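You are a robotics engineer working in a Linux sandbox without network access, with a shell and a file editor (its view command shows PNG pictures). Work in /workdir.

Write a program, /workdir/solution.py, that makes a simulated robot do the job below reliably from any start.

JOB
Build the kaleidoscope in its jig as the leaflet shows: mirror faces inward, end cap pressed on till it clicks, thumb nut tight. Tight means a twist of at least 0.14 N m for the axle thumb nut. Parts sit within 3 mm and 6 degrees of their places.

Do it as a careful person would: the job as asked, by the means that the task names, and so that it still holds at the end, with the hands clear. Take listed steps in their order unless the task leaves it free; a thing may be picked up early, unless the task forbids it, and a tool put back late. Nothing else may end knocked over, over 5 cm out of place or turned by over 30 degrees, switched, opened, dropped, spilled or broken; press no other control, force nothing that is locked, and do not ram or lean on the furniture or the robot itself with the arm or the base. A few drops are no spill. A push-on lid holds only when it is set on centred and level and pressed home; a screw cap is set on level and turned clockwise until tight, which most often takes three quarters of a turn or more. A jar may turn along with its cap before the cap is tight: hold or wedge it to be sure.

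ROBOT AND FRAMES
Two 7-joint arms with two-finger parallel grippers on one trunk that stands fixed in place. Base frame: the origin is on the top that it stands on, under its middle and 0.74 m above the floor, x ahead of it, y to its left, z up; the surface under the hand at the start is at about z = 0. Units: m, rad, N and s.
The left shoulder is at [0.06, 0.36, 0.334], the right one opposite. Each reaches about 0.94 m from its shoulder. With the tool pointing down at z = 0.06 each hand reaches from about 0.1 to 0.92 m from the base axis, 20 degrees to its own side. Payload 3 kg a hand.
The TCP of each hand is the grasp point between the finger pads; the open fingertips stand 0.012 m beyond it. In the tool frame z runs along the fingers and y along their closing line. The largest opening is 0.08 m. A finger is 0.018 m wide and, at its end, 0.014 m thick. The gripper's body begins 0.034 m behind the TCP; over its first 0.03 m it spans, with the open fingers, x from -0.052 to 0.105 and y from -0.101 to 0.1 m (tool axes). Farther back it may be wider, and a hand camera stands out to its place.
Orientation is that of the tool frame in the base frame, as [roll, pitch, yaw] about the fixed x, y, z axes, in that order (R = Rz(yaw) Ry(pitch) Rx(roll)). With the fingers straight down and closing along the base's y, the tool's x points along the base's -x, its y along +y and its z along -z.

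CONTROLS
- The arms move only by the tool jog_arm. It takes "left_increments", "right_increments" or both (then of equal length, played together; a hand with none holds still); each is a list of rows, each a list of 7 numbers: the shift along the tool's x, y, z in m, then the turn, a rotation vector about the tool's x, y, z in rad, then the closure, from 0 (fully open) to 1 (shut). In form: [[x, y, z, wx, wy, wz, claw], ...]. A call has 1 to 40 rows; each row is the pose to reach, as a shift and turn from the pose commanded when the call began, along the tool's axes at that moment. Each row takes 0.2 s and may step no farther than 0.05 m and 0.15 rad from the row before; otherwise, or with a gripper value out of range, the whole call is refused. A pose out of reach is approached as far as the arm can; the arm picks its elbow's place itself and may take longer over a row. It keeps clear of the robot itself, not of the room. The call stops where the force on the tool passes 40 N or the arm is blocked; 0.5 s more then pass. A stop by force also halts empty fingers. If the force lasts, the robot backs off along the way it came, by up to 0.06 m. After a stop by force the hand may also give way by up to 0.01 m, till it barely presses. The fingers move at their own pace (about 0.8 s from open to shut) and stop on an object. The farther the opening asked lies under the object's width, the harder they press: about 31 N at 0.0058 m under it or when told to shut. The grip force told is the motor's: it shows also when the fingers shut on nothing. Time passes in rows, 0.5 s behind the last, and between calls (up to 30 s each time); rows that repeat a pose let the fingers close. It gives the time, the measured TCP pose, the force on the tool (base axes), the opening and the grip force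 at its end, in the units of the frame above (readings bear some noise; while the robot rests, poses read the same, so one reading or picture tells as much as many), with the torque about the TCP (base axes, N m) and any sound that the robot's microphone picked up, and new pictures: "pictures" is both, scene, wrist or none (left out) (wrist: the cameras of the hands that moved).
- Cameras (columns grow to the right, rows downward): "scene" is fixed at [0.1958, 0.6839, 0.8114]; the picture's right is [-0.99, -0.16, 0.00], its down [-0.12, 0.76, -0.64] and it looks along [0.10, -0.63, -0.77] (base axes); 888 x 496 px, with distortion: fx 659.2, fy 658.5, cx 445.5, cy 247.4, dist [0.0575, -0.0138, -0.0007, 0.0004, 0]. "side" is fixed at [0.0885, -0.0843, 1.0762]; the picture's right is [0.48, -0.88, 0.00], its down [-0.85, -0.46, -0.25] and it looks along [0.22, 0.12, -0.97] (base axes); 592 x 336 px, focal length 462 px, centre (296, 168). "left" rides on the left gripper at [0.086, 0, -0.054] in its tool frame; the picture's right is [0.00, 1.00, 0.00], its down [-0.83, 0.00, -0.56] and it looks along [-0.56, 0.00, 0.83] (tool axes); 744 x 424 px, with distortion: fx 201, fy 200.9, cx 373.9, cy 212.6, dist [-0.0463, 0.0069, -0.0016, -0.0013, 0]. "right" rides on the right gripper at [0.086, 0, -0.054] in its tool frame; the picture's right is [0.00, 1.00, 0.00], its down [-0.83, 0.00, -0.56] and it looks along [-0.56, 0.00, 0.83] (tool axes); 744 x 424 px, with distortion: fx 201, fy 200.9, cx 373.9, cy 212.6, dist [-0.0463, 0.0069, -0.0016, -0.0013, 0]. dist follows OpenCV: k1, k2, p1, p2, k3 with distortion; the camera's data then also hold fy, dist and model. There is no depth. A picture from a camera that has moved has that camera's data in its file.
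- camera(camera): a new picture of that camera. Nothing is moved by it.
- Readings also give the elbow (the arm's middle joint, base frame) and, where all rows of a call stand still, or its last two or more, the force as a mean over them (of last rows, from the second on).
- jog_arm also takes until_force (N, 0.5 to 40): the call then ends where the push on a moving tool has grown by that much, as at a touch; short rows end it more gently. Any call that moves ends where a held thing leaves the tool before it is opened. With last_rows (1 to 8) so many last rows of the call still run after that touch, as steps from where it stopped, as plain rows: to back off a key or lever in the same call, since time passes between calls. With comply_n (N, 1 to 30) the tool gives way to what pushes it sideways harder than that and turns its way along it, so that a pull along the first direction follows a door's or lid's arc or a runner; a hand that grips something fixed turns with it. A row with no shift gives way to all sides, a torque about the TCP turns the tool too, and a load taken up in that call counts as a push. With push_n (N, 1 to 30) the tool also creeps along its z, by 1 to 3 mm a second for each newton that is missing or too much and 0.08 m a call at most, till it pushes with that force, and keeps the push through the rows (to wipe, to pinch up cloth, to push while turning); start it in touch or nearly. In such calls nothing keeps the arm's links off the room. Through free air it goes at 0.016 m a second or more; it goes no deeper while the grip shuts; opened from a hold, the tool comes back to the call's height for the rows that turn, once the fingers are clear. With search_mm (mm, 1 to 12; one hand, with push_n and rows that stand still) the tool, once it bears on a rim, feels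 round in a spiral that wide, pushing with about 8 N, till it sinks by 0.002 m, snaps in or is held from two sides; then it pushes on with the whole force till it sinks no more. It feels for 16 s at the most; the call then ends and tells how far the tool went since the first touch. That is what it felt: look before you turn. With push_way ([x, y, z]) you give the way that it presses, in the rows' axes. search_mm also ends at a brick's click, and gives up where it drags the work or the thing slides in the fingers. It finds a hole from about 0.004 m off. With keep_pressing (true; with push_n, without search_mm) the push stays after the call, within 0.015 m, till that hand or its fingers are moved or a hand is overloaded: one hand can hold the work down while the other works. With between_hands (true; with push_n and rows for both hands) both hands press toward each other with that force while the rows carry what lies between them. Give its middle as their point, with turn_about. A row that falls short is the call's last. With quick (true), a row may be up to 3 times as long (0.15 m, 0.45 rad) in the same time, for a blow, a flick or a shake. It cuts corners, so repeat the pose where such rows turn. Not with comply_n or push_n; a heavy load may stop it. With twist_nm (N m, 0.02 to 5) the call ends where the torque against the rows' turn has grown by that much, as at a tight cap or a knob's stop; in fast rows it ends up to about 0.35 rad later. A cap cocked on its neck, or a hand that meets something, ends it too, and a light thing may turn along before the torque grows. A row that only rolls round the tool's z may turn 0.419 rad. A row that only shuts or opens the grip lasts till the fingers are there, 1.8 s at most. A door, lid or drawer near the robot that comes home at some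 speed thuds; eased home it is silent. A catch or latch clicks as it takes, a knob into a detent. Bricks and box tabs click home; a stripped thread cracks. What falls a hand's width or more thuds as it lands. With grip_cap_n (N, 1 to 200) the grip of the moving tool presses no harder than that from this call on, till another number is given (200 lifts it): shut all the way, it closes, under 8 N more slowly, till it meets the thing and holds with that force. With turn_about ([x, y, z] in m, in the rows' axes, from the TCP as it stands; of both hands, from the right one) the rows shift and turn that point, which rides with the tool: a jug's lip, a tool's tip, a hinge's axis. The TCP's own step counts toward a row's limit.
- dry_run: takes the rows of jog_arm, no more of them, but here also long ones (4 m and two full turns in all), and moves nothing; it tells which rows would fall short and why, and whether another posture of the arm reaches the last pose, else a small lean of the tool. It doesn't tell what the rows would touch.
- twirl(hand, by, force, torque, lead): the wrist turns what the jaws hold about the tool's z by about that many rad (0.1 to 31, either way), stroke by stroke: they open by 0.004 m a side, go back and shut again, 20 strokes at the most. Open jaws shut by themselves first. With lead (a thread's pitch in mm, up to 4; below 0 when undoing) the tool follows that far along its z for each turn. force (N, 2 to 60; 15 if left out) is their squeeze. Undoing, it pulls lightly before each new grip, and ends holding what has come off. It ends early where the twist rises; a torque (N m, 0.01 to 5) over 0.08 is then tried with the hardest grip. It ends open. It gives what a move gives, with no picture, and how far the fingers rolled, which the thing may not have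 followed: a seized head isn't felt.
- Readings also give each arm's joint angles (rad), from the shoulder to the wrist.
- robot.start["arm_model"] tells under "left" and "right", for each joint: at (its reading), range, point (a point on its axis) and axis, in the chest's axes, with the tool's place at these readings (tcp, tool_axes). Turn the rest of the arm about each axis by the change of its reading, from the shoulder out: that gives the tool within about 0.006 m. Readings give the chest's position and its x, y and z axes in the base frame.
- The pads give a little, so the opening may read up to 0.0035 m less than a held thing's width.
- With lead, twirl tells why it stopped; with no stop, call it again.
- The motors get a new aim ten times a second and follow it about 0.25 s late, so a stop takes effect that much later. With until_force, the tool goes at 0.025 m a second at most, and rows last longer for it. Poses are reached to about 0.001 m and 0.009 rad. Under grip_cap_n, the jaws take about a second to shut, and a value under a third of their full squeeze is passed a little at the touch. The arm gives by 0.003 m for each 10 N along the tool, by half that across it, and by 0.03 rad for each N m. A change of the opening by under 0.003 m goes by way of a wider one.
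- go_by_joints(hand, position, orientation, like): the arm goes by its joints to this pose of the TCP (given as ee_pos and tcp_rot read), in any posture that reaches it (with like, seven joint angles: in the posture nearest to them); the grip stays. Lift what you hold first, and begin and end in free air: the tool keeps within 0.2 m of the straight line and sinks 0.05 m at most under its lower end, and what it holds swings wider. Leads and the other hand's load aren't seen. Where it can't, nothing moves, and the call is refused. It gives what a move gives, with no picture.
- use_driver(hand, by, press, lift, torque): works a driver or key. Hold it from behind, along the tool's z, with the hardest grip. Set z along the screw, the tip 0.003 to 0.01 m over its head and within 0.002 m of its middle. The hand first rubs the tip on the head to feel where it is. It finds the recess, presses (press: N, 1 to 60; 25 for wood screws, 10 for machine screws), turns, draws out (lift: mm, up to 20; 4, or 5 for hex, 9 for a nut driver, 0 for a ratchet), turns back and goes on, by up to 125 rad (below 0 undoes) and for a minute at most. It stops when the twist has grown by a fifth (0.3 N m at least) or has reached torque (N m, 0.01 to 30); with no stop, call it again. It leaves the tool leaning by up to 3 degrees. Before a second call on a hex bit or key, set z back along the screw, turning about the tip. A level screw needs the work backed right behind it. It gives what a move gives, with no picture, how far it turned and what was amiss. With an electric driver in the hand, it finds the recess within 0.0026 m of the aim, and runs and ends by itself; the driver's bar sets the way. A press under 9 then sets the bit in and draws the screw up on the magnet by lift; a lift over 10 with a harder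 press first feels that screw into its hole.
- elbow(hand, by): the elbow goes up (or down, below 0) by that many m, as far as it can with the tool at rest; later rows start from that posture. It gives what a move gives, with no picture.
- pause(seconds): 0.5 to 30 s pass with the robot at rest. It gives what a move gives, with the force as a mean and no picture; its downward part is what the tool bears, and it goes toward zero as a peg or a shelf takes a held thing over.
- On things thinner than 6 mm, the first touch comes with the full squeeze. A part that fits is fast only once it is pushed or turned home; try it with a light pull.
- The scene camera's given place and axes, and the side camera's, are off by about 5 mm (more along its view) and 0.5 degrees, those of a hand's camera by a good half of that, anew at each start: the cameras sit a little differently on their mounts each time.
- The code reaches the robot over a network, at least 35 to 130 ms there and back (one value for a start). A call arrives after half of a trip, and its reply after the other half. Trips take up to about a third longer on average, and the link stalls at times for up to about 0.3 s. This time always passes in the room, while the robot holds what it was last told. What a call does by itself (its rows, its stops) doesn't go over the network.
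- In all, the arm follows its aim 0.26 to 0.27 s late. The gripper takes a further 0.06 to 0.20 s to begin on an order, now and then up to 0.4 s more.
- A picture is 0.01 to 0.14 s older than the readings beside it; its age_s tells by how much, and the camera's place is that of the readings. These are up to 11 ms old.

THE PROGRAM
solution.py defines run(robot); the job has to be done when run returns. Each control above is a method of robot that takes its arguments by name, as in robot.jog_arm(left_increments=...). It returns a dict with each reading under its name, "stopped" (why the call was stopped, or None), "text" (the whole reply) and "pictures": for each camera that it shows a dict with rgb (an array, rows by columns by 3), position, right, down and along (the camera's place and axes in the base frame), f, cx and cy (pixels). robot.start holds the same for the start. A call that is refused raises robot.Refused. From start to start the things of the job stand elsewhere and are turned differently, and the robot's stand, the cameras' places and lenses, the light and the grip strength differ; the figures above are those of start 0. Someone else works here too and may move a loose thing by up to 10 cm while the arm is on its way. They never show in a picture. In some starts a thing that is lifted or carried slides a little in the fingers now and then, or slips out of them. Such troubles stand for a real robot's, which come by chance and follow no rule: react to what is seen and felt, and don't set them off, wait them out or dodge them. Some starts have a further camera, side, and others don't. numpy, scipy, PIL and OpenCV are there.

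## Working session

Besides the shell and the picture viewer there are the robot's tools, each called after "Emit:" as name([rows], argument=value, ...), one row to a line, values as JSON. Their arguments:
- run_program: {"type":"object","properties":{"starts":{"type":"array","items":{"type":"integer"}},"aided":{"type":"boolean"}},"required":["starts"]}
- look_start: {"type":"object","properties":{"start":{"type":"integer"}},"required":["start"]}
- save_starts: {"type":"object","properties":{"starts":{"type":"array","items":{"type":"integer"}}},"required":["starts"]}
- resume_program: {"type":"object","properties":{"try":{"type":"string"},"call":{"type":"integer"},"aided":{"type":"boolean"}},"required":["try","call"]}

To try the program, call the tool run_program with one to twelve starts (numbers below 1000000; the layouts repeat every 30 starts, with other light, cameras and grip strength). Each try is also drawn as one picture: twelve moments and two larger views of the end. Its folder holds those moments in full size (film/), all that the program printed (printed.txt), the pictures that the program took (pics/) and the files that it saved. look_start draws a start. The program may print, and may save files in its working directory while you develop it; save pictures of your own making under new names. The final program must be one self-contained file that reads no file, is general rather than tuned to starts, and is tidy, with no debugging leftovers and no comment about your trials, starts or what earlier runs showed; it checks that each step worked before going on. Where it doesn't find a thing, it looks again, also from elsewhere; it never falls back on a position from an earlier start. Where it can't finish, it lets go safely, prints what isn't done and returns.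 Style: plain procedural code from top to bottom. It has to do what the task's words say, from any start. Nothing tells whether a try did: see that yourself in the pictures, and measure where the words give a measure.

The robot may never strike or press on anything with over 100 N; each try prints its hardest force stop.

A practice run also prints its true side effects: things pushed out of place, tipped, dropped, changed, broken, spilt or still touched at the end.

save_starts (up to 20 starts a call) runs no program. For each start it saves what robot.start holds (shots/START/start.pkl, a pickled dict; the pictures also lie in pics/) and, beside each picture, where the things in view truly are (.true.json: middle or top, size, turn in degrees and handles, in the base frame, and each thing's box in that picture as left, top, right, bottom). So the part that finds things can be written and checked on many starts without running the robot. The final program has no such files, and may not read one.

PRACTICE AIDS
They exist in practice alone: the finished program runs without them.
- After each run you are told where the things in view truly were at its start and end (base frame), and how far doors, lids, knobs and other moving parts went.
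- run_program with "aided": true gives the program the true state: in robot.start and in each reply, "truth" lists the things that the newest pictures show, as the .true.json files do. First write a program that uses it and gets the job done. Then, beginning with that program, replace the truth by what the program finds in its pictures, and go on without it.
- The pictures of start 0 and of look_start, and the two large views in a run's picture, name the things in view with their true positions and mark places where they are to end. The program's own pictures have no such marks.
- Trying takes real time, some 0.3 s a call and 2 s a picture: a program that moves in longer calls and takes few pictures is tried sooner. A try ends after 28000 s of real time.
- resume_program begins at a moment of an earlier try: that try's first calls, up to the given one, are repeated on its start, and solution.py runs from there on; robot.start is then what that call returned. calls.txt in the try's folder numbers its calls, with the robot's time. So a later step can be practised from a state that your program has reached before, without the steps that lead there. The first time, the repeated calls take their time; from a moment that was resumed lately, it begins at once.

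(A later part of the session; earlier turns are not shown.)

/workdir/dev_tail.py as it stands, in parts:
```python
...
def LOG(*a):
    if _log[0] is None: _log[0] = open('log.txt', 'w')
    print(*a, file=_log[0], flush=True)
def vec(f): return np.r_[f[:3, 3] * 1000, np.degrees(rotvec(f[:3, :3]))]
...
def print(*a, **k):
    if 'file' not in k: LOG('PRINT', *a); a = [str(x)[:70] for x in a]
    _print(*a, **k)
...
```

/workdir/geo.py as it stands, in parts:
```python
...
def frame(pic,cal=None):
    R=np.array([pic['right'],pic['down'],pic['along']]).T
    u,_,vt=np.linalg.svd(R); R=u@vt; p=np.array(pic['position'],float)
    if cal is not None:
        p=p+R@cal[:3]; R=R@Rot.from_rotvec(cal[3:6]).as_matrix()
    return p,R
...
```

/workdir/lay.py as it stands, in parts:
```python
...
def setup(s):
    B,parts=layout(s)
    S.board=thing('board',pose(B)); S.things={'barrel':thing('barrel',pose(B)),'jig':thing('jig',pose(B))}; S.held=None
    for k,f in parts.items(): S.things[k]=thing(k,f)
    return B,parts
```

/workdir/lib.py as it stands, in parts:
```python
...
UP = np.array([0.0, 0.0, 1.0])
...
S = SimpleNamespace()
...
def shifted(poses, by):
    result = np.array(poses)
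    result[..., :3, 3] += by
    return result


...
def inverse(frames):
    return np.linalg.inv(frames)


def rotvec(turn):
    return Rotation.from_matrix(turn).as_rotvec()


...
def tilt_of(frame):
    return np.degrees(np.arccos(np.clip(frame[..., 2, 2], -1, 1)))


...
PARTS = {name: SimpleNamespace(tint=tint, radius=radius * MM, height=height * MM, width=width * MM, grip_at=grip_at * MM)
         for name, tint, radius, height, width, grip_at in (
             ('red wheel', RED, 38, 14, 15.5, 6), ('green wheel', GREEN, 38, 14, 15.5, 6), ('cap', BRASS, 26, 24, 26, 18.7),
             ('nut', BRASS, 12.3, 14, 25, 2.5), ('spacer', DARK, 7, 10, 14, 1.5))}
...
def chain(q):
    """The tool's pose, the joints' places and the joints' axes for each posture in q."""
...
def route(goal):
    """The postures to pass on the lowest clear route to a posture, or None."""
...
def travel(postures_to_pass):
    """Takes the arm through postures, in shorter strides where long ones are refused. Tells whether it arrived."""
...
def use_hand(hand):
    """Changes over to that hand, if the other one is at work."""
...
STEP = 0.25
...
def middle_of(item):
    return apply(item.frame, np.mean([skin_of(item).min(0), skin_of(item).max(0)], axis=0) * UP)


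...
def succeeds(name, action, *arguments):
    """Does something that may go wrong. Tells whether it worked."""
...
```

```bash
cd /workdir && awk '/=== STEP red wheel/,/=== STEP green/' runs/037_start20/log.txt | grep -v "^      truth" | sed -e 's/  */ /g; s/ F \[.*\] [-0-9.]*//' | grep -v PIC | cut -c1-260 | head -70
```

```text
=== STEP red wheel after call 83
> pick red wheel
 effort red wheel right 2.79
 effort red wheel left 1.03
> park
 84 go_R t149/291 [ 305.5 -359.9 937.9] [ 0.01 -0.9 -0. 1.7 0. 1.1 -0.8 ] w36.6 
 85 go_L t152/295 [494.1 407.4 322. ] [-0.15 -0.14 0.07 2.21 -0.06 1.37 -0.59] w79.9 
 86 go_L t154/298 [339.6 54.7 247.3] [ 0.68 0.07 0.2 2.18 -0.11 1.49 -0.12] w79.9 
 89 go_L t157/304 [ 322.9 -174.3 216.7] [ 1.07 0.62 0.15 1.45 -0.28 1.65 -0.29] w79.9 
 92 go_L t160/311 [341.2 -87.9 273.5] [ 0.93 0.1 0.17 2.08 -0.32 1.16 -1.1 ] w79.9 
 93 go_L t162/313 [317.2 30.3 279.7] [ 0.83 -0.41 0.15 2.7 -0.37 0.68 -1.9 ] w79.9 
 96 go_L t166/319 [ 294.9 -263.2 280.4] [ 1.13 0.29 0.15 1.92 -0.71 0.74 -1.73] w79.9 
 99 go_L t169/325 [ 320. -129.2 265.6] [ 0.9 0.09 0.19 2.14 -0.02 0.91 -2.04] w79.9 
 fit board 1.00 2030 moved [ 0. 0. 0. 0. 0. -0.] at [ 319.73 -129.61 0. ] mount [-0.4 0.53 3.47 -0.06 -0.09 -0.01]
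 fit board 0.93 2747 moved [ 0. 0. 0. 0. 0. -0.] at [ 319.73 -129.61 0. ] mount [-0.44 0.41 3.18 -0.08 -0.09 -0.01]
 find cap True 0.77 10 (array([ 354.69, -248.72, 12. ]), 0)
 find nut True 0.97 1 (array([ 393.43, -145.68, 12. ]), 0)
 102 jogL t176/338 [ 319.9 -129.4 265.5] [ 0.9 0.09 0.19 2.13 -0.02 0.92 -2.04] w27.5 
 103 go_L t177/340 [ 320.4 -128.7 314.5] [ 0.89 0.04 0.2 2.07 -0.01 1.03 -2.05] w27.5 
 - REFUSED go_by_joints left [ 235.69 -280.72 140. ] [ 1.57 0.6 -0.29 1.75 0.23 0.82 -2.59] from [ 0.89 0.04 0.2 2.07 -0.01 1.03 -2.05] it found no way there; nothing moved
 104 go_L t178/342 [ 297.9 -188.1 260.5] [ 1.07 0.23 0.08 1.96 0.06 0.97 -2.22] w27.5 
 105 go_L t180/344 [ 269.7 -238.1 199. ] [ 1.29 0.41 -0.08 1.85 0.12 0.89 -2.4 ] w27.5 
 - REFUSED go_by_joints left [ 235.69 -280.72 140. ] [ 1.57 0.6 -0.29 1.75 0.23 0.82 -2.59] from [ 1.29 0.41 -0.08 1.85 0.12 0.89 -2.4 ] it found no way there; nothing moved
 106 go_L t180/345 [ 259.4 -253.1 178.7] [ 1.36 0.47 -0.12 1.82 0.13 0.86 -2.44] w27.5 
 - REFUSED go_by_joints left [ 247.87 -267.17 158.83] [ 1.49 0.54 -0.24 1.79 0.2 0.84 -2.53] from [ 1.36 0.47 -0.12 1.82 0.13 0.86 -2.44] it found no way there; nothing moved
 - REFUSED go_by_joints left [ 235.69 -280.72 90. ] [ 1.56 0.69 -0.28 1.74 0.26 0.74 -2.09] from [ 1.36 0.47 -0.12 1.82 0.13 0.86 -2.44] it found no way there; nothing moved
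 107 go_L t182/347 [ 251.3 -264.7 148.8] [ 1.38 0.54 -0.13 1.79 0.14 0.82 -2.3 ] w27.5 
 - REFUSED go_by_joints left [ 243.16 -273.09 118.68] [ 1.49 0.62 -0.23 1.77 0.22 0.78 -2.21] from [ 1.38 0.54 -0.13 1.79 0.14 0.82 -2.3 ] it found no way there; nothing moved
 108 go_L t183/350 [ 252.1 -265.3 199.7] [ 1.37 0.47 -0.12 1.77 0.12 0.92 -2.29] w27.5 
 - REFUSED go_by_joints left [ 235.69 -280.72 90. ] [ 1.56 0.69 -0.28 1.74 0.26 0.74 -1.83] from [ 1.37 0.47 -0.12 1.77 0.12 0.92 -2.29] it found no way there; nothing moved
 - REFUSED go_by_joints left [ 245.26 -273.04 161.99] [ 1.43 0.54 -0.17 1.76 0.16 0.86 -2.13] from [ 1.37 0.47 -0.12 1.77 0.12 0.92 -2.29] it found no way there; nothing moved
 109 go_L t184/351 [ 249.6 -267.8 187.4] [ 1.38 0.49 -0.12 1.77 0.12 0.89 -2.23] w27.5 
 - REFUSED go_by_joints left [ 247.38 -270.84 174.54] [ 1.41 0.52 -0.16 1.77 0.15 0.88 -2.18] from [ 1.38 0.49 -0.12 1.77 0.12 0.89 -2.23] it found no way there; nothing moved
PRINT red wheel: the arm cannot get there
> get_clear
 110 jogL t186/353 [ 249.7 -267.8 187.5] [ 1.38 0.49 -0.12 1.77 0.12 0.89 -2.23] w27.5 
> pick red wheel
 effort red wheel left 1.24
 effort red wheel right 2.59
 111 jogL t190/361 [ 249.7 -267.8 187.5] [ 1.38 0.49 -0.12 1.77 0.12 0.89 -2.23] w27.5 
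 112 go_L t191/363 [ 249.3 -268. 236.6] [ 1.33 0.42 -0.07 1.74 0.08 0.99 -2.2 ] w27.5 
 113 go_L t192/364 [ 249.4 -268. 287. ] [ 1.32 0.37 -0.06 1.69 0.07 1.09 -2.19] w27.5 
 - REFUSED go_by_joints left [ 235.69 -280.72 90. ] [ 1.56 0.69 -0.28 1.74 0.26 0.74 -1.83] from [ 1.32 0.37 -0.06 1.69 0.07 1.09 -2.19] it found no way there; nothing moved
 114 go_L t193/365 [ 241.8 -281. 218.8] [ 1.33 0.47 -0.05 1.7 0.09 0.98 -2.05] w27.5 
 - REFUSED go_by_joints left [ 236.64 -284.45 152.19] [ 1.48 0.58 -0.21 1.73 0.2 0.86 -1.95] from [ 1.33 0.47 -0.05 1.7 0.09 0.98 -2.05] it found no way there; nothing moved
 - REFUSED go_by_joints left [ 235.69 -280.72 90. ] [ 1.56 0.69 -0.28 1.74 0.26 0.74 -1.57] from [ 1.33 0.47 -0.05 1.7 0.09 0.98 -2.05] it found no way there; nothing moved
 - REFUSED go_by_joints left [ 237.41 -284.25 172.89] [ 1.4 0.55 -0.13 1.72 0.15 0.9 -1.89] from [ 1.33 0.47 -0.05 1.7 0.09 0.98 -2.05] it found no way there; nothing moved
 115 go_L t195/368 [ 240.4 -281.8 203.2] [ 1.33 0.49 -0.05 1.71 0.1 0.94 -1.99] w27.5 
 - REFUSED go_by_joints left [ 238.81 -283.56 187.96] [ 1.38 0.52 -0.1 1.71 0.13 0.92 -1.94] from [ 1.33 0.49 -0.05 1.71 0.1 0.94 -1.99] it found no way there; nothing moved
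 116 go_L t196/371 [ 240.8 -282.4 253.8] [ 1.32 0.44 -0.04 1.67 0.08 1.04 -1.98] w27.5 
 117 go_L t197/373 [ 240.9 -282.6 304.5] [ 1.31 0.39 -0.03 1.6 0.07 1.15 -1.97] w27.5 
 - REFUSED go_by_joints left [ 235.69 -280.72 90. ] [ 1.56 0.69 -0.28 1.74 0.26 0.74 -1.57] from [ 1.31 0.39 -0.03 1.6 0.07 1.15 -1.97] it found no way there; nothing moved
 118 go_L t198/375 [ 235. -291.9 228.9] [ 1.32 0.49 -0.03 1.66 0.09 1.01 -1.8 ] w27.5 
 - REFUSED go_by_joints left [ 232.57 -291.12 156.46] [ 1.47 0.59 -0.2 1.7 0.2 0.88 -1.7 ] from [ 1.32 0.49 -0.03 1.66 0.09 1.01 -1.8 ] it found no way there; nothing moved
PRINT red wheel: the arm cannot get there
> get_clear
 119 jogL t199/378 [ 235.2 -291.8 228.9] [ 1.32 0.49 -0.03 1.66 0.09 1.01 -1.8 ] w27.5 
> pick red wheel
 effort red wheel left 1.01
 effort red wheel right 2.59
> park
 120 go_L t204/386 [ 236. -291.5 278.6] [ 1.31 0.44 -0.02 1.6 0.07 1.11 -1.79] w27.5 
 121 go_L t204/388 [ 235.2 -291.8 328.5] [ 1.3 0.4 -0.01 1.52 0.07 1.22 -1.78] w27.5 
 122 go_L t206/389 [ 235.8 -291.9 388.8] [ 1.28 0.39 0.01 1.4 0.06 1.37 -1.77] w27.5 
 123 go_L t207/391 [ 235.3 -291.1 469. ] [ 1.27 0.42 0.03 1.14 0.05 1.59 -1.75] w27.5 
 124 go_L t209/395 [476.9 105.8 342.5] [ 0.44 -0.15 0.11 2.2 -0. 1.15 -1.41] w27.5 
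 125 go_L t211/397 [541. 483.7 498. ] [-0.26 -0.18 0.01 1.84 -0.01 1.51 -1.22] w27.5 
 126 go_L t213/400 [281.3 746. 645.3] [-1.06 -0.21 0.01 1.48 0. 1.88 -1.05] w27.5 
 127 go_L t214/402 [282.1 746.3 565.7] [-1.04 -0.31 -0.01 1.8 -0. 1.66 -1.05] w27.5 
 128 go_L t216/403 [282. 746.5 505.3] [-1.03 -0.35 -0.02 1.99 -0.01 1.5 -1.04] w27.5 
```

```bash
cd /workdir && cat > lz.sh <<'E'
#!/bin/bash
# log of one step, squeezed: lz.sh RUN STEP [lines]
awk -v s="=== STEP $2" 'index($0,"=== STEP")==1{on=(index($0,s)==1)} on' runs/$1/log.txt | grep -v "^      truth kal\|PIC" | sed -e 's/  */ /g; s/ F \[[^]]*\] [-0-9.]*//; s/ t[0-9]*\/[0-9]*//; s/go_by_joints //; s/ it found no way there; nothing moved//; s/\] from \[.*\]$/]/' -e "s/{'until_force': \([0-9.]*\)}/u\1/; s/stopped in row [0-9]* ([a-z]* hand)//" | cut -c1-${4:-150} | head -${3:-60}
E
chmod +x lz.sh; ./lz.sh 037_start3 spacer 70 | grep -v "go_L.*w79\|fit board"; ./lz.sh 037_start9 spacer 60 | grep -v "go_L.*w79\|fit board"
```

```text
=== STEP spacer after call 22
> pick spacer
 effort spacer right 6.77
 effort spacer left 5.46
> park
 23 go_R [ 480.2 -211.1 614.4] [ 0.27 -0.66 0.05 2.19 0.02 0.98 -1.66] w79.8 
 24 go_R [ 305.8 -360.1 938.2] [-0. -0.9 0. 1.7 -0. 1.1 -0.8] w79.8 
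 25 go_L [509.4 427.8 325.5] [-0.19 -0.09 0.07 2.15 -0.08 1.38 -0.61] w80.1 
 26 go_L [389.6 53.9 247.4] [ 0.67 0.16 0.15 2.06 -0.15 1.51 -0.17] w80.1 
 29 go_L [ 372.9 -174.1 216.7] [ 1.03 0.69 0.13 1.33 -0.31 1.68 -0.36] w80.1 
 32 go_L [396.2 -89.1 269.7] [ 0.87 0.19 0.15 1.98 -0.34 1.16 -1.17] w80.1 
 33 go_L [367.7 29.9 279.9] [ 0.72 -0.31 0.15 2.62 -0.37 0.64 -1.99] w80.1 
 36 go_L [ 345.1 -264.9 280.6] [ 1.07 0.34 0.14 1.86 -0.69 0.71 -1.81] w80.1 
 39 go_L [ 370. -130.3 266.5] [ 0.81 0.17 0.21 2.03 -0.04 0.95 -2.1 ] w80.1 
 42 jogL [ 369.7 -130.7 266.3] [ 0.81 0.17 0.21 2.04 -0.04 0.94 -2.1 ] w25.5 
 - REFUSED left [ 191.99 -334.89 74.88] [ 1.18 0.85 0.21 1.48 0.01 0.86 -1.82]
 43 go_L [ 325.4 -215.3 213.7] [ 0.94 0.4 0.2 1.85 -0.02 0.92 -2.01] w25.5 
 44 go_L [ 266.1 -285.1 149.9] [ 1.03 0.63 0.25 1.67 -0.03 0.89 -1.9 ] w25.5 
 - REFUSED left [ 191.99 -334.89 74.88] [ 1.18 0.85 0.21 1.48 0.01 0.86 -1.82]
 45 go_L [ 243. -303.9 126. ] [ 1.08 0.7 0.23 1.61 -0.02 0.88 -1.88] w25.5 
 - REFUSED left [ 217.91 -320.74 100.92] [ 1.14 0.77 0.21 1.55 0.01 0.87 -1.86]
 46 go_L [ 242.3 -304.4 176.5] [ 1.07 0.62 0.25 1.59 -0.01 0.96 -1.87] w25.5 
 - REFUSED left [ 191.99 -334.89 74.88] [ 0.95 0.92 0.51 1.48 -0.3 0.89 -1.66]
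 - REFUSED left [ 225.99 -315.33 138.5 ] [ 1.03 0.72 0.33 1.56 -0.11 0.94 -1.8 ]
 47 go_L [ 242.3 -304.8 226.4] [ 1.06 0.56 0.27 1.56 -0.01 1.06 -1.86] w25.5 
 - REFUSED left [ 191.99 -334.89 124.88] [ 0.88 0.86 0.6 1.49 -0.33 0.97 -1.63]
 48 go_L [ 225.1 -315.1 184.8] [ 0.98 0.67 0.4 1.54 -0.14 1.03 -1.77] w25.5 
 - REFUSED left [ 208.98 -324.46 151.21] [ 0.94 0.76 0.49 1.51 -0.22 1. -1.7 ]
PRINT spacer: the arm cannot get there
> get_clear
 49 jogL [ 225.4 -315. 185. ] [ 0.98 0.67 0.4 1.54 -0.14 1.03 -1.77] w25.5 
> pick spacer
 effort spacer left 5.29
 effort spacer right 6.60
 50 jogL [ 225.3 -315. 185. ] [ 0.98 0.67 0.4 1.54 -0.14 1.03 -1.77] w25.5 
 51 go_L [ 225.7 -315.3 234.5] [ 0.97 0.61 0.42 1.5 -0.12 1.12 -1.77] w25.5 
 - REFUSED left [ 191.99 -334.89 74.88] [ 1.39 0.84 -0.05 1.48 0.27 0.88 -1.96]
 - REFUSED left [ 209.25 -325.33 176.02] [ 1.11 0.69 0.26 1.49 0.01 1.04 -1.83]
 52 go_L [ 219.5 -319.8 215. ] [ 0.98 0.65 0.42 1.49 -0.12 1.1 -1.76] w25.5 
 53 go_L [ 213.5 -322.6 195. ] [ 1.08 0.66 0.29 1.49 -0.02 1.07 -1.81] w25.5 
 - REFUSED left [ 209.25 -325.33 176.02] [ 1.11 0.69 0.26 1.49 0.01 1.04 -1.83]
 54 go_L [ 213. -322.5 246.1] [ 1.07 0.6 0.31 1.45 -0.02 1.17 -1.8 ] w25.5 
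 55 go_L [ 213.3 -322.3 295.5] [ 1.06 0.57 0.33 1.38 -0.01 1.27 -1.8 ] w25.5 
 56 go_L [ 213.9 -322.8 356. ] [ 1.07 0.55 0.34 1.25 -0.01 1.42 -1.78] w25.5 
 57 go_L [ 213.2 -322.9 435.3] [ 1.09 0.6 0.35 0.97 -0.03 1.65 -1.76] w25.5 
 58 go_L [ 402.8 -152.7 403.8] [ 0.77 0.22 0.23 1.59 -0.01 1.39 -1.81] w25.5 
 59 go_L [477.2 105.6 342.5] [ 0.39 -0.15 0.15 2.2 0. 1.15 -1.86] w25.5 
 - REFUSED left [ 191.99 -334.89 124.88] [ 1.39 0.75 -0.05 1.49 0.25 0.95 -1.94]
 60 go_L [448.8 -65.1 295.1] [ 0.71 0.15 0.1 1.96 0.08 1.09 -1.88] w25.5 
 61 go_L [ 350.9 -222.2 220.2] [ 1.02 0.45 0.07 1.74 0.14 1.01 -1.9 ] w25.5 
 - REFUSED left [ 191.99 -334.89 124.88] [ 1.39 0.75 -0.05 1.49 0.25 0.95 -1.94]
 62 go_L [ 305.1 -266.5 191.7] [ 1.12 0.55 0.04 1.65 0.17 1. -1.91] w25.5 
 63 go_L [ 251.1 -304.5 159. ] [ 1.23 0.65 0.03 1.57 0.18 0.97 -1.91] w25.5 
 - REFUSED left [ 191.99 -334.89 124.88] [ 1.39 0.75 -0.05 1.49 0.25 0.95 -1.94]
 64 go_L [ 250.8 -305.2 208.7] [ 1.22 0.59 0.04 1.55 0.17 1.06 -1.89] w25.5 
 65 go_L [ 251.2 -304.7 259. ] [ 1.21 0.53 0.05 1.5 0.16 1.16 -1.87] w25.5 
 66 go_L [ 251.2 -304.6 319.1] [ 1.23 0.49 0.02 1.41 0.17 1.29 -1.86] w25.5 
 - REFUSED left [ 191.99 -334.89 124.88] [ 0.78 0.92 0.75 1.48 -0.49 1. -1.55]
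 67 go_L [ 241.1 -311.8 225.1] [ 1.11 0.63 0.23 1.43 -0.03 1.19 -1.77] w25.5 
 - REFUSED left [ 219.54 -319.58 156.89] [ 0.93 0.78 0.5 1.46 -0.27 1.1 -1.65]
 68 go_L [ 235.3 -313.4 198.2] [ 1.02 0.68 0.36 1.45 -0.14 1.16 -1.71] w25.5 
 69 go_L [ 227.6 -316.7 176.2] [ 0.99 0.73 0.41 1.45 -0.19 1.12 -1.68] w25.5 
 - REFUSED left [ 219.54 -319.58 156.89] [ 0.93 0.78 0.5 1.46 -0.27 1.1 -1.65]
PRINT spacer: the arm cannot get there
> get_clear
 70 jogL [ 227.5 -316.4 175.5] [ 0.99 0.73 0.41 1.46 -0.19 1.12 -1.69] w25.5 
> pick spacer
 effort spacer left 5.37
=== STEP spacer after call 22
> pick spacer
 effort spacer right 1.94
 effort spacer left 5.67
 23 jogR [362.8 -79.9 265.8] [ 0.64 -0.32 0.1 2.6 0.04 0.86 -2.42] w25.5 
 24 go_R [ 516.6 -210. 224.7] [ 0.41 -0.12 -0.08 2.59 -0.85 0.46 -1.49] w25.5 
 25 go_R [ 505.7 -326.6 141.1] [ 0.16 0.09 -0.24 2.58 -1.75 0.06 -0.58] w25.5 
 26 go_R [ 320.1 -460.4 73.7] [ 0.11 0.3 -0.61 2.58 -2.62 -0.35 0.34] w25.5 
 fit spacer 0.61 37 moved [ 0.56 -1.55 0. 0. 0. 0. ] at [ 320.39 -462.02 0. ] 
 best_pose 0.69 tilt 90
PRINT spacer: the spacer does not lie as it did
> get_clear
 29 jogR [ 320.1 -460.4 73.4] [ 0.11 0.3 -0.61 2.58 -2.62 -0.35 0.34] w25.5 
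> pick spacer
 effort spacer right 7.14
 effort spacer left inf
 30 jogR [ 320.1 -460.4 73.4] [ 0.11 0.3 -0.62 2.58 -2.62 -0.35 0.34] w25.5 
 31 go_R [ 387.8 -427.9 67.2] [-0.13 0.14 -0.24 2.76 -1.89 0.11 -0.05] w25.5 
 32 go_R [ 320.8 -456.3 76.8] [-0.04 -0.03 -0.19 2.94 -1.17 0.58 -0.41] w25.5 
 fit spacer 0.89 37 moved [ 0. 0.18 0.49 0.87 -0. 0. ] at [ 319.04 -463.43 7. ] 
 best_pose 0.77 tilt 90
 35 jogR [ 320.8 -455.4 43.8] [-0.04 0.14 -0.2 2.88 -1.3 0.52 -0.26] w25.5 u4 
 fit spacer 0.85 46 moved [ 0. 0.06 -0.44 0.45 -0. 0. ] at [ 318.86 -463.84 7. ] 
 38 jogR [ 320.8 -456.5 16.4] [-0.04 0.27 -0.2 2.82 -1.4 0.48 -0.13] w25.5 u4 
 39 jogR [ 320.7 -456.5 16.4] [-0.04 0.27 -0.2 2.82 -1.4 0.48 -0.13] w12.2 
 40 jogR [ 320.6 -457.1 76.6] [-0.04 -0.02 -0.19 2.94 -1.15 0.58 -0.41] w12.2 u10 
> put_down
 fit spacer 1.00 27 moved [-1.33 0.11 0. 0. 0. -0. ] at [ 318.33 -464.31 68.43] 
PRINT spacer: the arm cannot get there
> get_clear
 43 jogR [ 320.6 -457.1 76.6] [-0.04 -0.02 -0.19 2.94 -1.15 0.58 -0.41] w12.2 
> put_down
 fit spacer 1.00 26 moved [ 0. -0.01 0. 0. 0. 0. ] at [ 318.34 -464.31 68.53] 
PRINT spacer: the arm cannot get there
> get_clear
 46 jogR [ 320.7 -457.1 76.6] [-0.04 -0.02 -0.19 2.94 -1.15 0.58 -0.41] w12.2 
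> get_clear
 47 jogR [ 320.6 -457.1 76.6] [-0.04 -0.02 -0.19 2.94 -1.15 0.58 -0.41] w12.2 
```

```bash
cd /workdir && cat lay.py | head -40; cat > t3.py <<'E'
from lay import *
for s in range(30):
    setup(s); out=[]
    for n in PARTS:
        if n not in S.things: out.append(n+'?'); continue
        p=middle_of(S.things[n]); r=np.hypot(p[0]-.06,p[1]+.36); rl=np.hypot(p[0]-.06,p[1]-.36); rp=np.hypot(p[0]-.02,p[1])
        if min(r,rl)<.26 or rp<.19 or p[2]<.011 or tilt_of(S.things[n].frame)>3: out.append('%s(%.0f,%.0f,%.0f r%.0f t%.0f)'%(n,*p*1000,r*1000,tilt_of(S.things[n].frame)))
    print(s,S.board.frame[:2,3],*out)
E
python t3.py
```

```text
import json,glob,pickle
from lib import *
def layout(s):
    th={}
    for f in glob.glob(f'/workdir/shots/{s%30}/pics/*.true.json')+glob.glob(f'/workdir/shots/{s%30+30}/pics/*.true.json'):
        for t in json.load(open(f))['things']: th[(t['name'],tuple(np.round(t['centre'],2)))]=t
    m=sorted([t['centre'] for t in th.values() if 'mirror' in t['name']],key=lambda c:c[1]); B=np.array([m[0][0]+.021,m[0][1]-.13,0])
    out={}
    for kind,word,h in (('cap','cap',.012),('red wheel','red',.007),('spacer','spacer',.005),('green wheel','green',.007),('nut','nut',.007)):
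        l=[t for t in th.values() if word in t['name']]
        if not l: continue
        t=l[0]; c=np.array(t['centre']); R=rot('z',t['yaw']+90)
        if kind=='cap': c=c+R@[.0083,0,0]
        if 5<t['tilt']<45:
            d=np.abs(c-B)[:2]-BOARD_HALF; k=d.argmax(); o=np.zeros(3); o[k]=np.sign((c-B)[k]); R=spin(np.cross(UP,o)*np.radians(t['tilt']))
        if t['tilt']>45: R=R@rot('y',90)
        out[kind]=pose(c,R)@pose((0,0,-h))
    return B,out
def setup(s):
    B,parts=layout(s)
    S.board=thing('board',pose(B)); S.things={'barrel':thing('barrel',pose(B)),'jig':thing('jig',pose(B))}; S.held=None
    for k,f in parts.items(): S.things[k]=thing(k,f)
    return B,parts
0 [0.32 0.07] green wheel(243,-295,18 r194 t17)
1 [ 0.37 -0.08] nut(248,-371,19 r188 t0)
2 [ 0.37 -0.03] red wheel(264,-315,19 r209 t0)
3 [ 0.37 -0.13] red wheel(290,-325,19 r233 t0) spacer(191,-334,5 r134 t0)
4 [0.37 0.02]
5 [ 0.32 -0.13] red wheel(194,-255,19 r170 t0) green wheel(152,-136,18 r242 t18) spacer(230,-476,17 r206 t0)
6 [ 0.37 -0.08] red wheel(198,-240,17 r183 t16) nut(252,-352,19 r192 t0)
7 [ 0.37 -0.13] green wheel(258,-329,19 r200 t0) cap(258,-197,24 r257 t0) nut(270,-475,19 r239 t0)
8 [ 0.37 -0.08] red wheel(293,-438,19 r246 t0)
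9 [ 0.37 -0.08] red wheel(191,-139,16 r257 t14) nut(231,-396,19 r175 t0) spacer(320,-459,6 r278 t90)
10 [0.32 0.02] spacer?
11 [0.32 0.07] red wheel(149,-97,17 r278 t16) green wheel(229,-253,19 r200 t0) nut(162,-5,19 r369 t0)
12 [ 0.37 -0.08] nut(214,-154,19 r257 t0)
13 [ 0.37 -0.13] nut(294,-469,19 r258 t0) spacer(218,-396,17 r162 t0)
14 [ 0.37 -0.08] red wheel(231,-321,19 r175 t0)
15 [ 0.32 -0.13] red wheel(243,-402,19 r188 t0) green wheel(199,-161,19 r243 t0) nut(141,-435,12 r111 t90) spacer(175,-71,17 r311 t0)
16 [ 0.32 -0.03] red wheel(198,-252,19 r175 t0) nut(278,-322,19 r221 t0)
17 [ 0.37 -0.08] cap(271,-262,24 r232 t0) nut(217,-195,19 r228 t0)
18 [ 0.37 -0.08] green wheel(213,-334,19 r155 t0)
19 [0.37 0.02] cap(230,-319,24 r175 t0)
20 [ 0.32 -0.13] red wheel(236,-281,19 r193 t0) cap(270,-486,24 r245 t0)
21 [ 0.37 -0.13] spacer(223,-212,17 r220 t0)
22 [ 0.32 -0.03] cap(206,172,24 r551 t0) nut(156,-147,19 r234 t0)
23 [0.32 0.02] red wheel(288,-278,19 r242 t0) nut(202,-167,19 r240 t0)
24 [ 0.32 -0.03] spacer?
25 [0.37 0.02] green wheel(269,-338,19 r210 t0)
26 [ 0.37 -0.08] nut(214,-179,19 r238 t0)
27 [ 0.32 -0.03] green wheel(205,-258,19 r177 t0) spacer(275,-215,17 r259 t0)
28 [ 0.37 -0.08] green wheel(221,-308,19 r169 t0)
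29 [ 0.37 -0.13]
```

```bash
cd /workdir && cat > x1.py <<'E'
def dry(goal, n=10):
    move = inverse(S.aim) @ goal; move = np.r_[move[:3, 3], rotvec(move[:3, :3])]
    r = S.robot.r.dry_run(**{S.arm.hand + '_increments': [[*(move * k / n), S.closure] for k in range(1, n + 1)]})
    LOG('DRY from', vec(S.tool)[:3], 'to', vec(goal)[:3], {k: v for k, v in r.items() if k not in ('pictures', 'truth')})
def test(_):
    use_hand('left')
    for q in ([-0.19, -0.09, 0.07, 2.15, -0.08, 1.38, -0.61], [0.67, 0.16, 0.15, 2.06, -0.15, 1.51, -0.9], [0.94, 0.4, 0.2, 1.85, -0.02, 0.92, -2.01], [1.03, 0.63, 0.25, 1.67, -0.03, 0.89, -1.9]):
        travel([np.array(q)])
    goal = chain(np.array([[1.18, 0.85, 0.21, 1.48, 0.01, 0.86, -1.82]]))[0][0]
    dry(goal); dry(shifted(goal, -0.05 * UP)); dry(shifted(goal, (-0.05, 0, 0)))
    succeeds('x', jog, goal)
    LOG(S.reply['text'])
STEPS = [('survey', survey), ('test', test)]
def attempt(name, step): succeeds(name, step, name); return True
E
echo '{"exp":"x1.py"}' > dev.json
```

```text
(no output)
```

Emit:
run_program(starts=[3], aided=false)

```text
start 3: the program ran to its end; ended at 49 s after 30 calls; force stops 1, the hardest at 40 N; side effects: none; picture: runs/038_start3/film.png
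truly, at the start (base frame, m): mirror strip middle [0.349, 0.0, 0.077], turned -90.0 degrees; mirror strip middle [0.349, 0.065, 0.077], turned -90.0 degrees; mirror strip middle [0.349, 0.13, 0.077], turned -90.0 degrees; red colour wheel middle [0.29, -0.325, 0.019], turned 88.0 degrees; green colour wheel middle [0.258, -0.043, 0.019], turned -96.0 degrees; black spacer middle [0.191, -0.334, 0.005], turned 74.0 degrees; brass end cap middle [0.507, -0.166, 0.024], turned 43.0 degrees; axle thumb nut middle [0.484, -0.252, 0.019], turned 160.0 degrees; kaleidoscope leaflet middle [0.673, -0.111, 0.133], turned -87.0 degrees; kaleidoscope barrel middle [0.367, -0.13, 0.106], turned -90.0 degrees; kaleidoscope work board middle [0.37, -0.13, 0.021], turned -90.0 degrees
truly, at the end (base frame, m): mirror strip middle [0.345, -0.01, 0.077], turned -90.0 degrees; mirror strip middle [0.345, 0.055, 0.077], turned -90.0 degrees; mirror strip middle [0.345, 0.12, 0.077], turned -90.0 degrees; red colour wheel middle [0.287, -0.335, 0.019], turned 88.0 degrees; green colour wheel middle [0.255, -0.052, 0.019], turned -96.0 degrees; black spacer middle [0.191, -0.334, 0.005], turned 74.0 degrees; brass end cap middle [0.503, -0.175, 0.024], turned 43.0 degrees; axle thumb nut middle [0.481, -0.261, 0.019], turned 160.0 degrees; label middle [0.299, 0.6, 0.075], turned -90.0 degrees; label feeder middle [0.336, 0.6, 0.038], turned -90.0 degrees
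test: the arm was stopped on its way: stopped (left hand): the force o
The kaleidoscope is built.
```

```bash
cd /workdir && awk '/DRY/{on=1} on' runs/038_start3/log.txt | cut -c1-1300 | head -40
```

```text
(no output)
```

```bash
cd /workdir && python - <<'E'
s=open('x1.py').read()
a=s.index("    for q in (["); b=s.index("    goal = chain")
s=s[:a]+"    travel(route(np.array([1.03, 0.63, 0.25, 1.67, -0.03, 0.89, -1.9])))\n"+s[b:]
open('x1.py','w').write(s)
E
echo '{"exp":"x1.py"}' > dev.json
```

```text
(no output)
```

Emit:
run_program(starts=[3], aided=true)

```text
start 3: the program ran to its end; ended at 63 s after 40 calls; force stops 0; side effects: none; picture: runs/039_start3/film.png
truly, at the start (base frame, m): mirror strip middle [0.349, 0.0, 0.077], turned -90.0 degrees; mirror strip middle [0.349, 0.065, 0.077], turned -90.0 degrees; mirror strip middle [0.349, 0.13, 0.077], turned -90.0 degrees; red colour wheel middle [0.29, -0.325, 0.019], turned 88.0 degrees; green colour wheel middle [0.258, -0.043, 0.019], turned -96.0 degrees; black spacer middle [0.191, -0.334, 0.005], turned 74.0 degrees; brass end cap middle [0.507, -0.166, 0.024], turned 43.0 degrees; axle thumb nut middle [0.484, -0.252, 0.019], turned 160.0 degrees; kaleidoscope leaflet middle [0.673, -0.111, 0.133], turned -87.0 degrees; kaleidoscope barrel middle [0.367, -0.13, 0.106], turned -90.0 degrees; kaleidoscope work board middle [0.37, -0.13, 0.021], turned -90.0 degrees
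truly, at the end (base frame, m): mirror strip middle [0.349, 0.0, 0.077], turned -90.0 degrees; mirror strip middle [0.349, 0.065, 0.077], turned -90.0 degrees; mirror strip middle [0.349, 0.13, 0.077], turned -90.0 degrees; red colour wheel middle [0.29, -0.325, 0.019], turned 88.0 degrees; green colour wheel middle [0.258, -0.043, 0.019], turned -96.0 degrees; black spacer middle [0.191, -0.334, 0.005], turned 74.0 degrees; brass end cap middle [0.507, -0.166, 0.024], turned 43.0 degrees; axle thumb nut middle [0.484, -0.252, 0.019], turned 160.0 degrees; label middle [0.299, 0.6, 0.075], turned -90.0 degrees; label feeder middle [0.336, 0.6, 0.038], turned -90.0 degrees
x: the arm fell short in a straight move
The kaleidoscope is built.
```

```bash
cd /workdir && awk '/DRY/{on=1} on' runs/039_start3/log.txt | cut -c1-1300 | head -40
```

```text
DRY from [ 260.8 -285.3  147.7] to [ 195.27 -336.22   76.24] {'stopped': None, 'text': "left hand would fall short: row 9, 10 (row 9: the arm would meet the robot's body; short by 0.007 m and 0.0 rad; no clear posture reaches the last pose from here; it does with the tool turned by [-0.192, 0.192, 0.035] rad about the base axes)", 'left hand would fall short': "row 9, 10 (row 9: the arm would meet the robot's body; short by 0.007 m and 0.0 rad; no clear posture reaches the last pose from here; it does with the tool turned by [-0.192, 0.192, 0.035] rad about the base axes)"}
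DRY from [ 260.8 -285.3  147.7] to [ 195.27 -336.22   26.24] {'stopped': None, 'text': "left hand would fall short: row 9, 10 (row 9: the arm would meet the robot's body; short by 0.008 m and 0.0 rad; no clear posture reaches the last pose from here; it does with the tool turned by [-0.192, 0.192, 0.035] rad about the base axes)", 'left hand would fall short': "row 9, 10 (row 9: the arm would meet the robot's body; short by 0.008 m and 0.0 rad; no clear posture reaches the last pose from here; it does with the tool turned by [-0.192, 0.192, 0.035] rad about the base axes)"}
DRY from [ 260.8 -285.3  147.7] to [ 145.27 -336.22   76.24] {'stopped': None, 'text': "left hand would fall short: row 7, 8, 9, 10 (row 7: the arm would meet the robot's body; short by 0.013 m and 0.0 rad; no clear posture reaches the last pose from here)", 'left hand would fall short': "row 7, 8, 9, 10 (row 7: the arm would meet the robot's body; short by 0.013 m and 0.0 rad; no clear posture reaches the last pose from here)"}
  28 jogL t46/78 [ 205.8 -325.9   92.1] [ 0.84  0.91  0.62  1.51 -0.41  0.92 -1.61] w80.1 F [0.1, -0.8, -0.2] 0.02 {'until_force': 8} {'left hand out of reach, approached as far as the arm can': "row 4 (row 4: the arm would meet the robot's body; short by 0.02 m and 0.017 rad)"} 
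PRINT x: the arm fell short in a straight move
t: 46.1
left_ee_pos: [0.2058, -0.3259, 0.0921]
left_tcp_rot: [3.138, 0.16, 0.0]
left_ft_force: [0.1, -0.8, -0.2]
left_moment: [-0.01, -0.01, 0.02]
left_grip_width: 0.0801
left_finger_force: 0.0
left_joint angles: [0.838, 0.909, 0.623, 1.513, -0.415, 0.915, -1.606]
left_elbow: [0.2171, 0.1128, 0.4725]
left hand out of reach, approached as far as the arm can: row 4 (row 4: the arm would meet the robot's body; short by 0.02 m and 0.017 rad)
right_ee_pos: [0.3055, -0.3604, 0.9382]
right_tcp_rot: [-2.013, 0.721, -1.873]
right_ft_force: [0.0, -0.1, 0.0]
right_moment: [0.04, 0.02, 0.03]
right_grip_width: 0.0798
right_finger_force: 0.2
right_joint angles: [0.003, -0.902, -0.002, 1.702, -0.002, 1.098, -0.799]
right_elbow: [-0.1387, -0.3623, 0.5915]
left joints allow a turn about the tool's z of: [0.0, 0.0]
chest position: [-0.0001, 0.0, 0.334]
chest axes: [[1.0, 0.0, 0.0], [0.0, 1.0, 0.0], [0.0, 0.0, 1.0]]
> get_clear
  29 jogL t47/81 [ 205.8 -325.8   92.2] [ 0.84  0.91  0.62  1.51 -0.41  0.92 -1.61] w80.1 F [-0.1, 0.9, -0.3] 0.01   
> park
  - REFUSED go_by_joints left [ 205.39 -325.54  141.66] [ 0.81  0.83  0.66  1.52 -0.38  0.99 -1.61] from [ 0.84  0.91  0.62  1.51 -0.41  0.92 -1.61] it found no way there; nothing moved
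  30 jogL t52/88 [ 207.2 -326.1  130.5] [ 0.75  0.9   0.75  1.51 -0.49  1.   -1.56] w80.1 F [-0.2, 0.0, 0.0] 0.0 {'until_force': 12}  
  31 go_L t54/91 [ 206.7 -326.5  181.1] [ 0.72  0.83  0.79  1.5  -0.45  1.07 -1.57] w80.1 F [0.7, -0.3, -0.7] -0.02   
  32 go_L t55/92 [ 206.8 -326.8  231.3] [ 0.71  0.77  0.83  1.46 -0.41  1.16 -1.58] w80.1 F [0.0, 0.7, 0.5] 0.0   
  33 go_L t56/94 [ 206.3 -325.8  291.1] [ 0.71  0.71  0.86  1.4  -0.38  1.27 -1.59] w80.1 F [-0.5, 0.1, 0.0] -0.03   
  34 go_L t57/95 [ 206.6 -326.5  371.3] [ 0.75  0.67  0.87  1.23 -0.34  1.46 -1.6 ] w80.1 F [0.1, -0.4, -0.6] 0.0   
  35 go_L t60/100 [633.6 228.8 380.4] [-0.1   0.16  0.38  1.74 -0.16  1.36 -1.33] w80.1 F [-1.2, 0.6, -0.8] 0.03   
  36 go_L t63/103 [281.7 746.2 405.1] [-1.01 -0.35 -0.03  2.25 -0.01  1.25 -1.04] w80.1 F [0.5, -0.7, 0.0] 0.0   
PRINT The kaleidoscope is built.
END real 103 cpu 8
```

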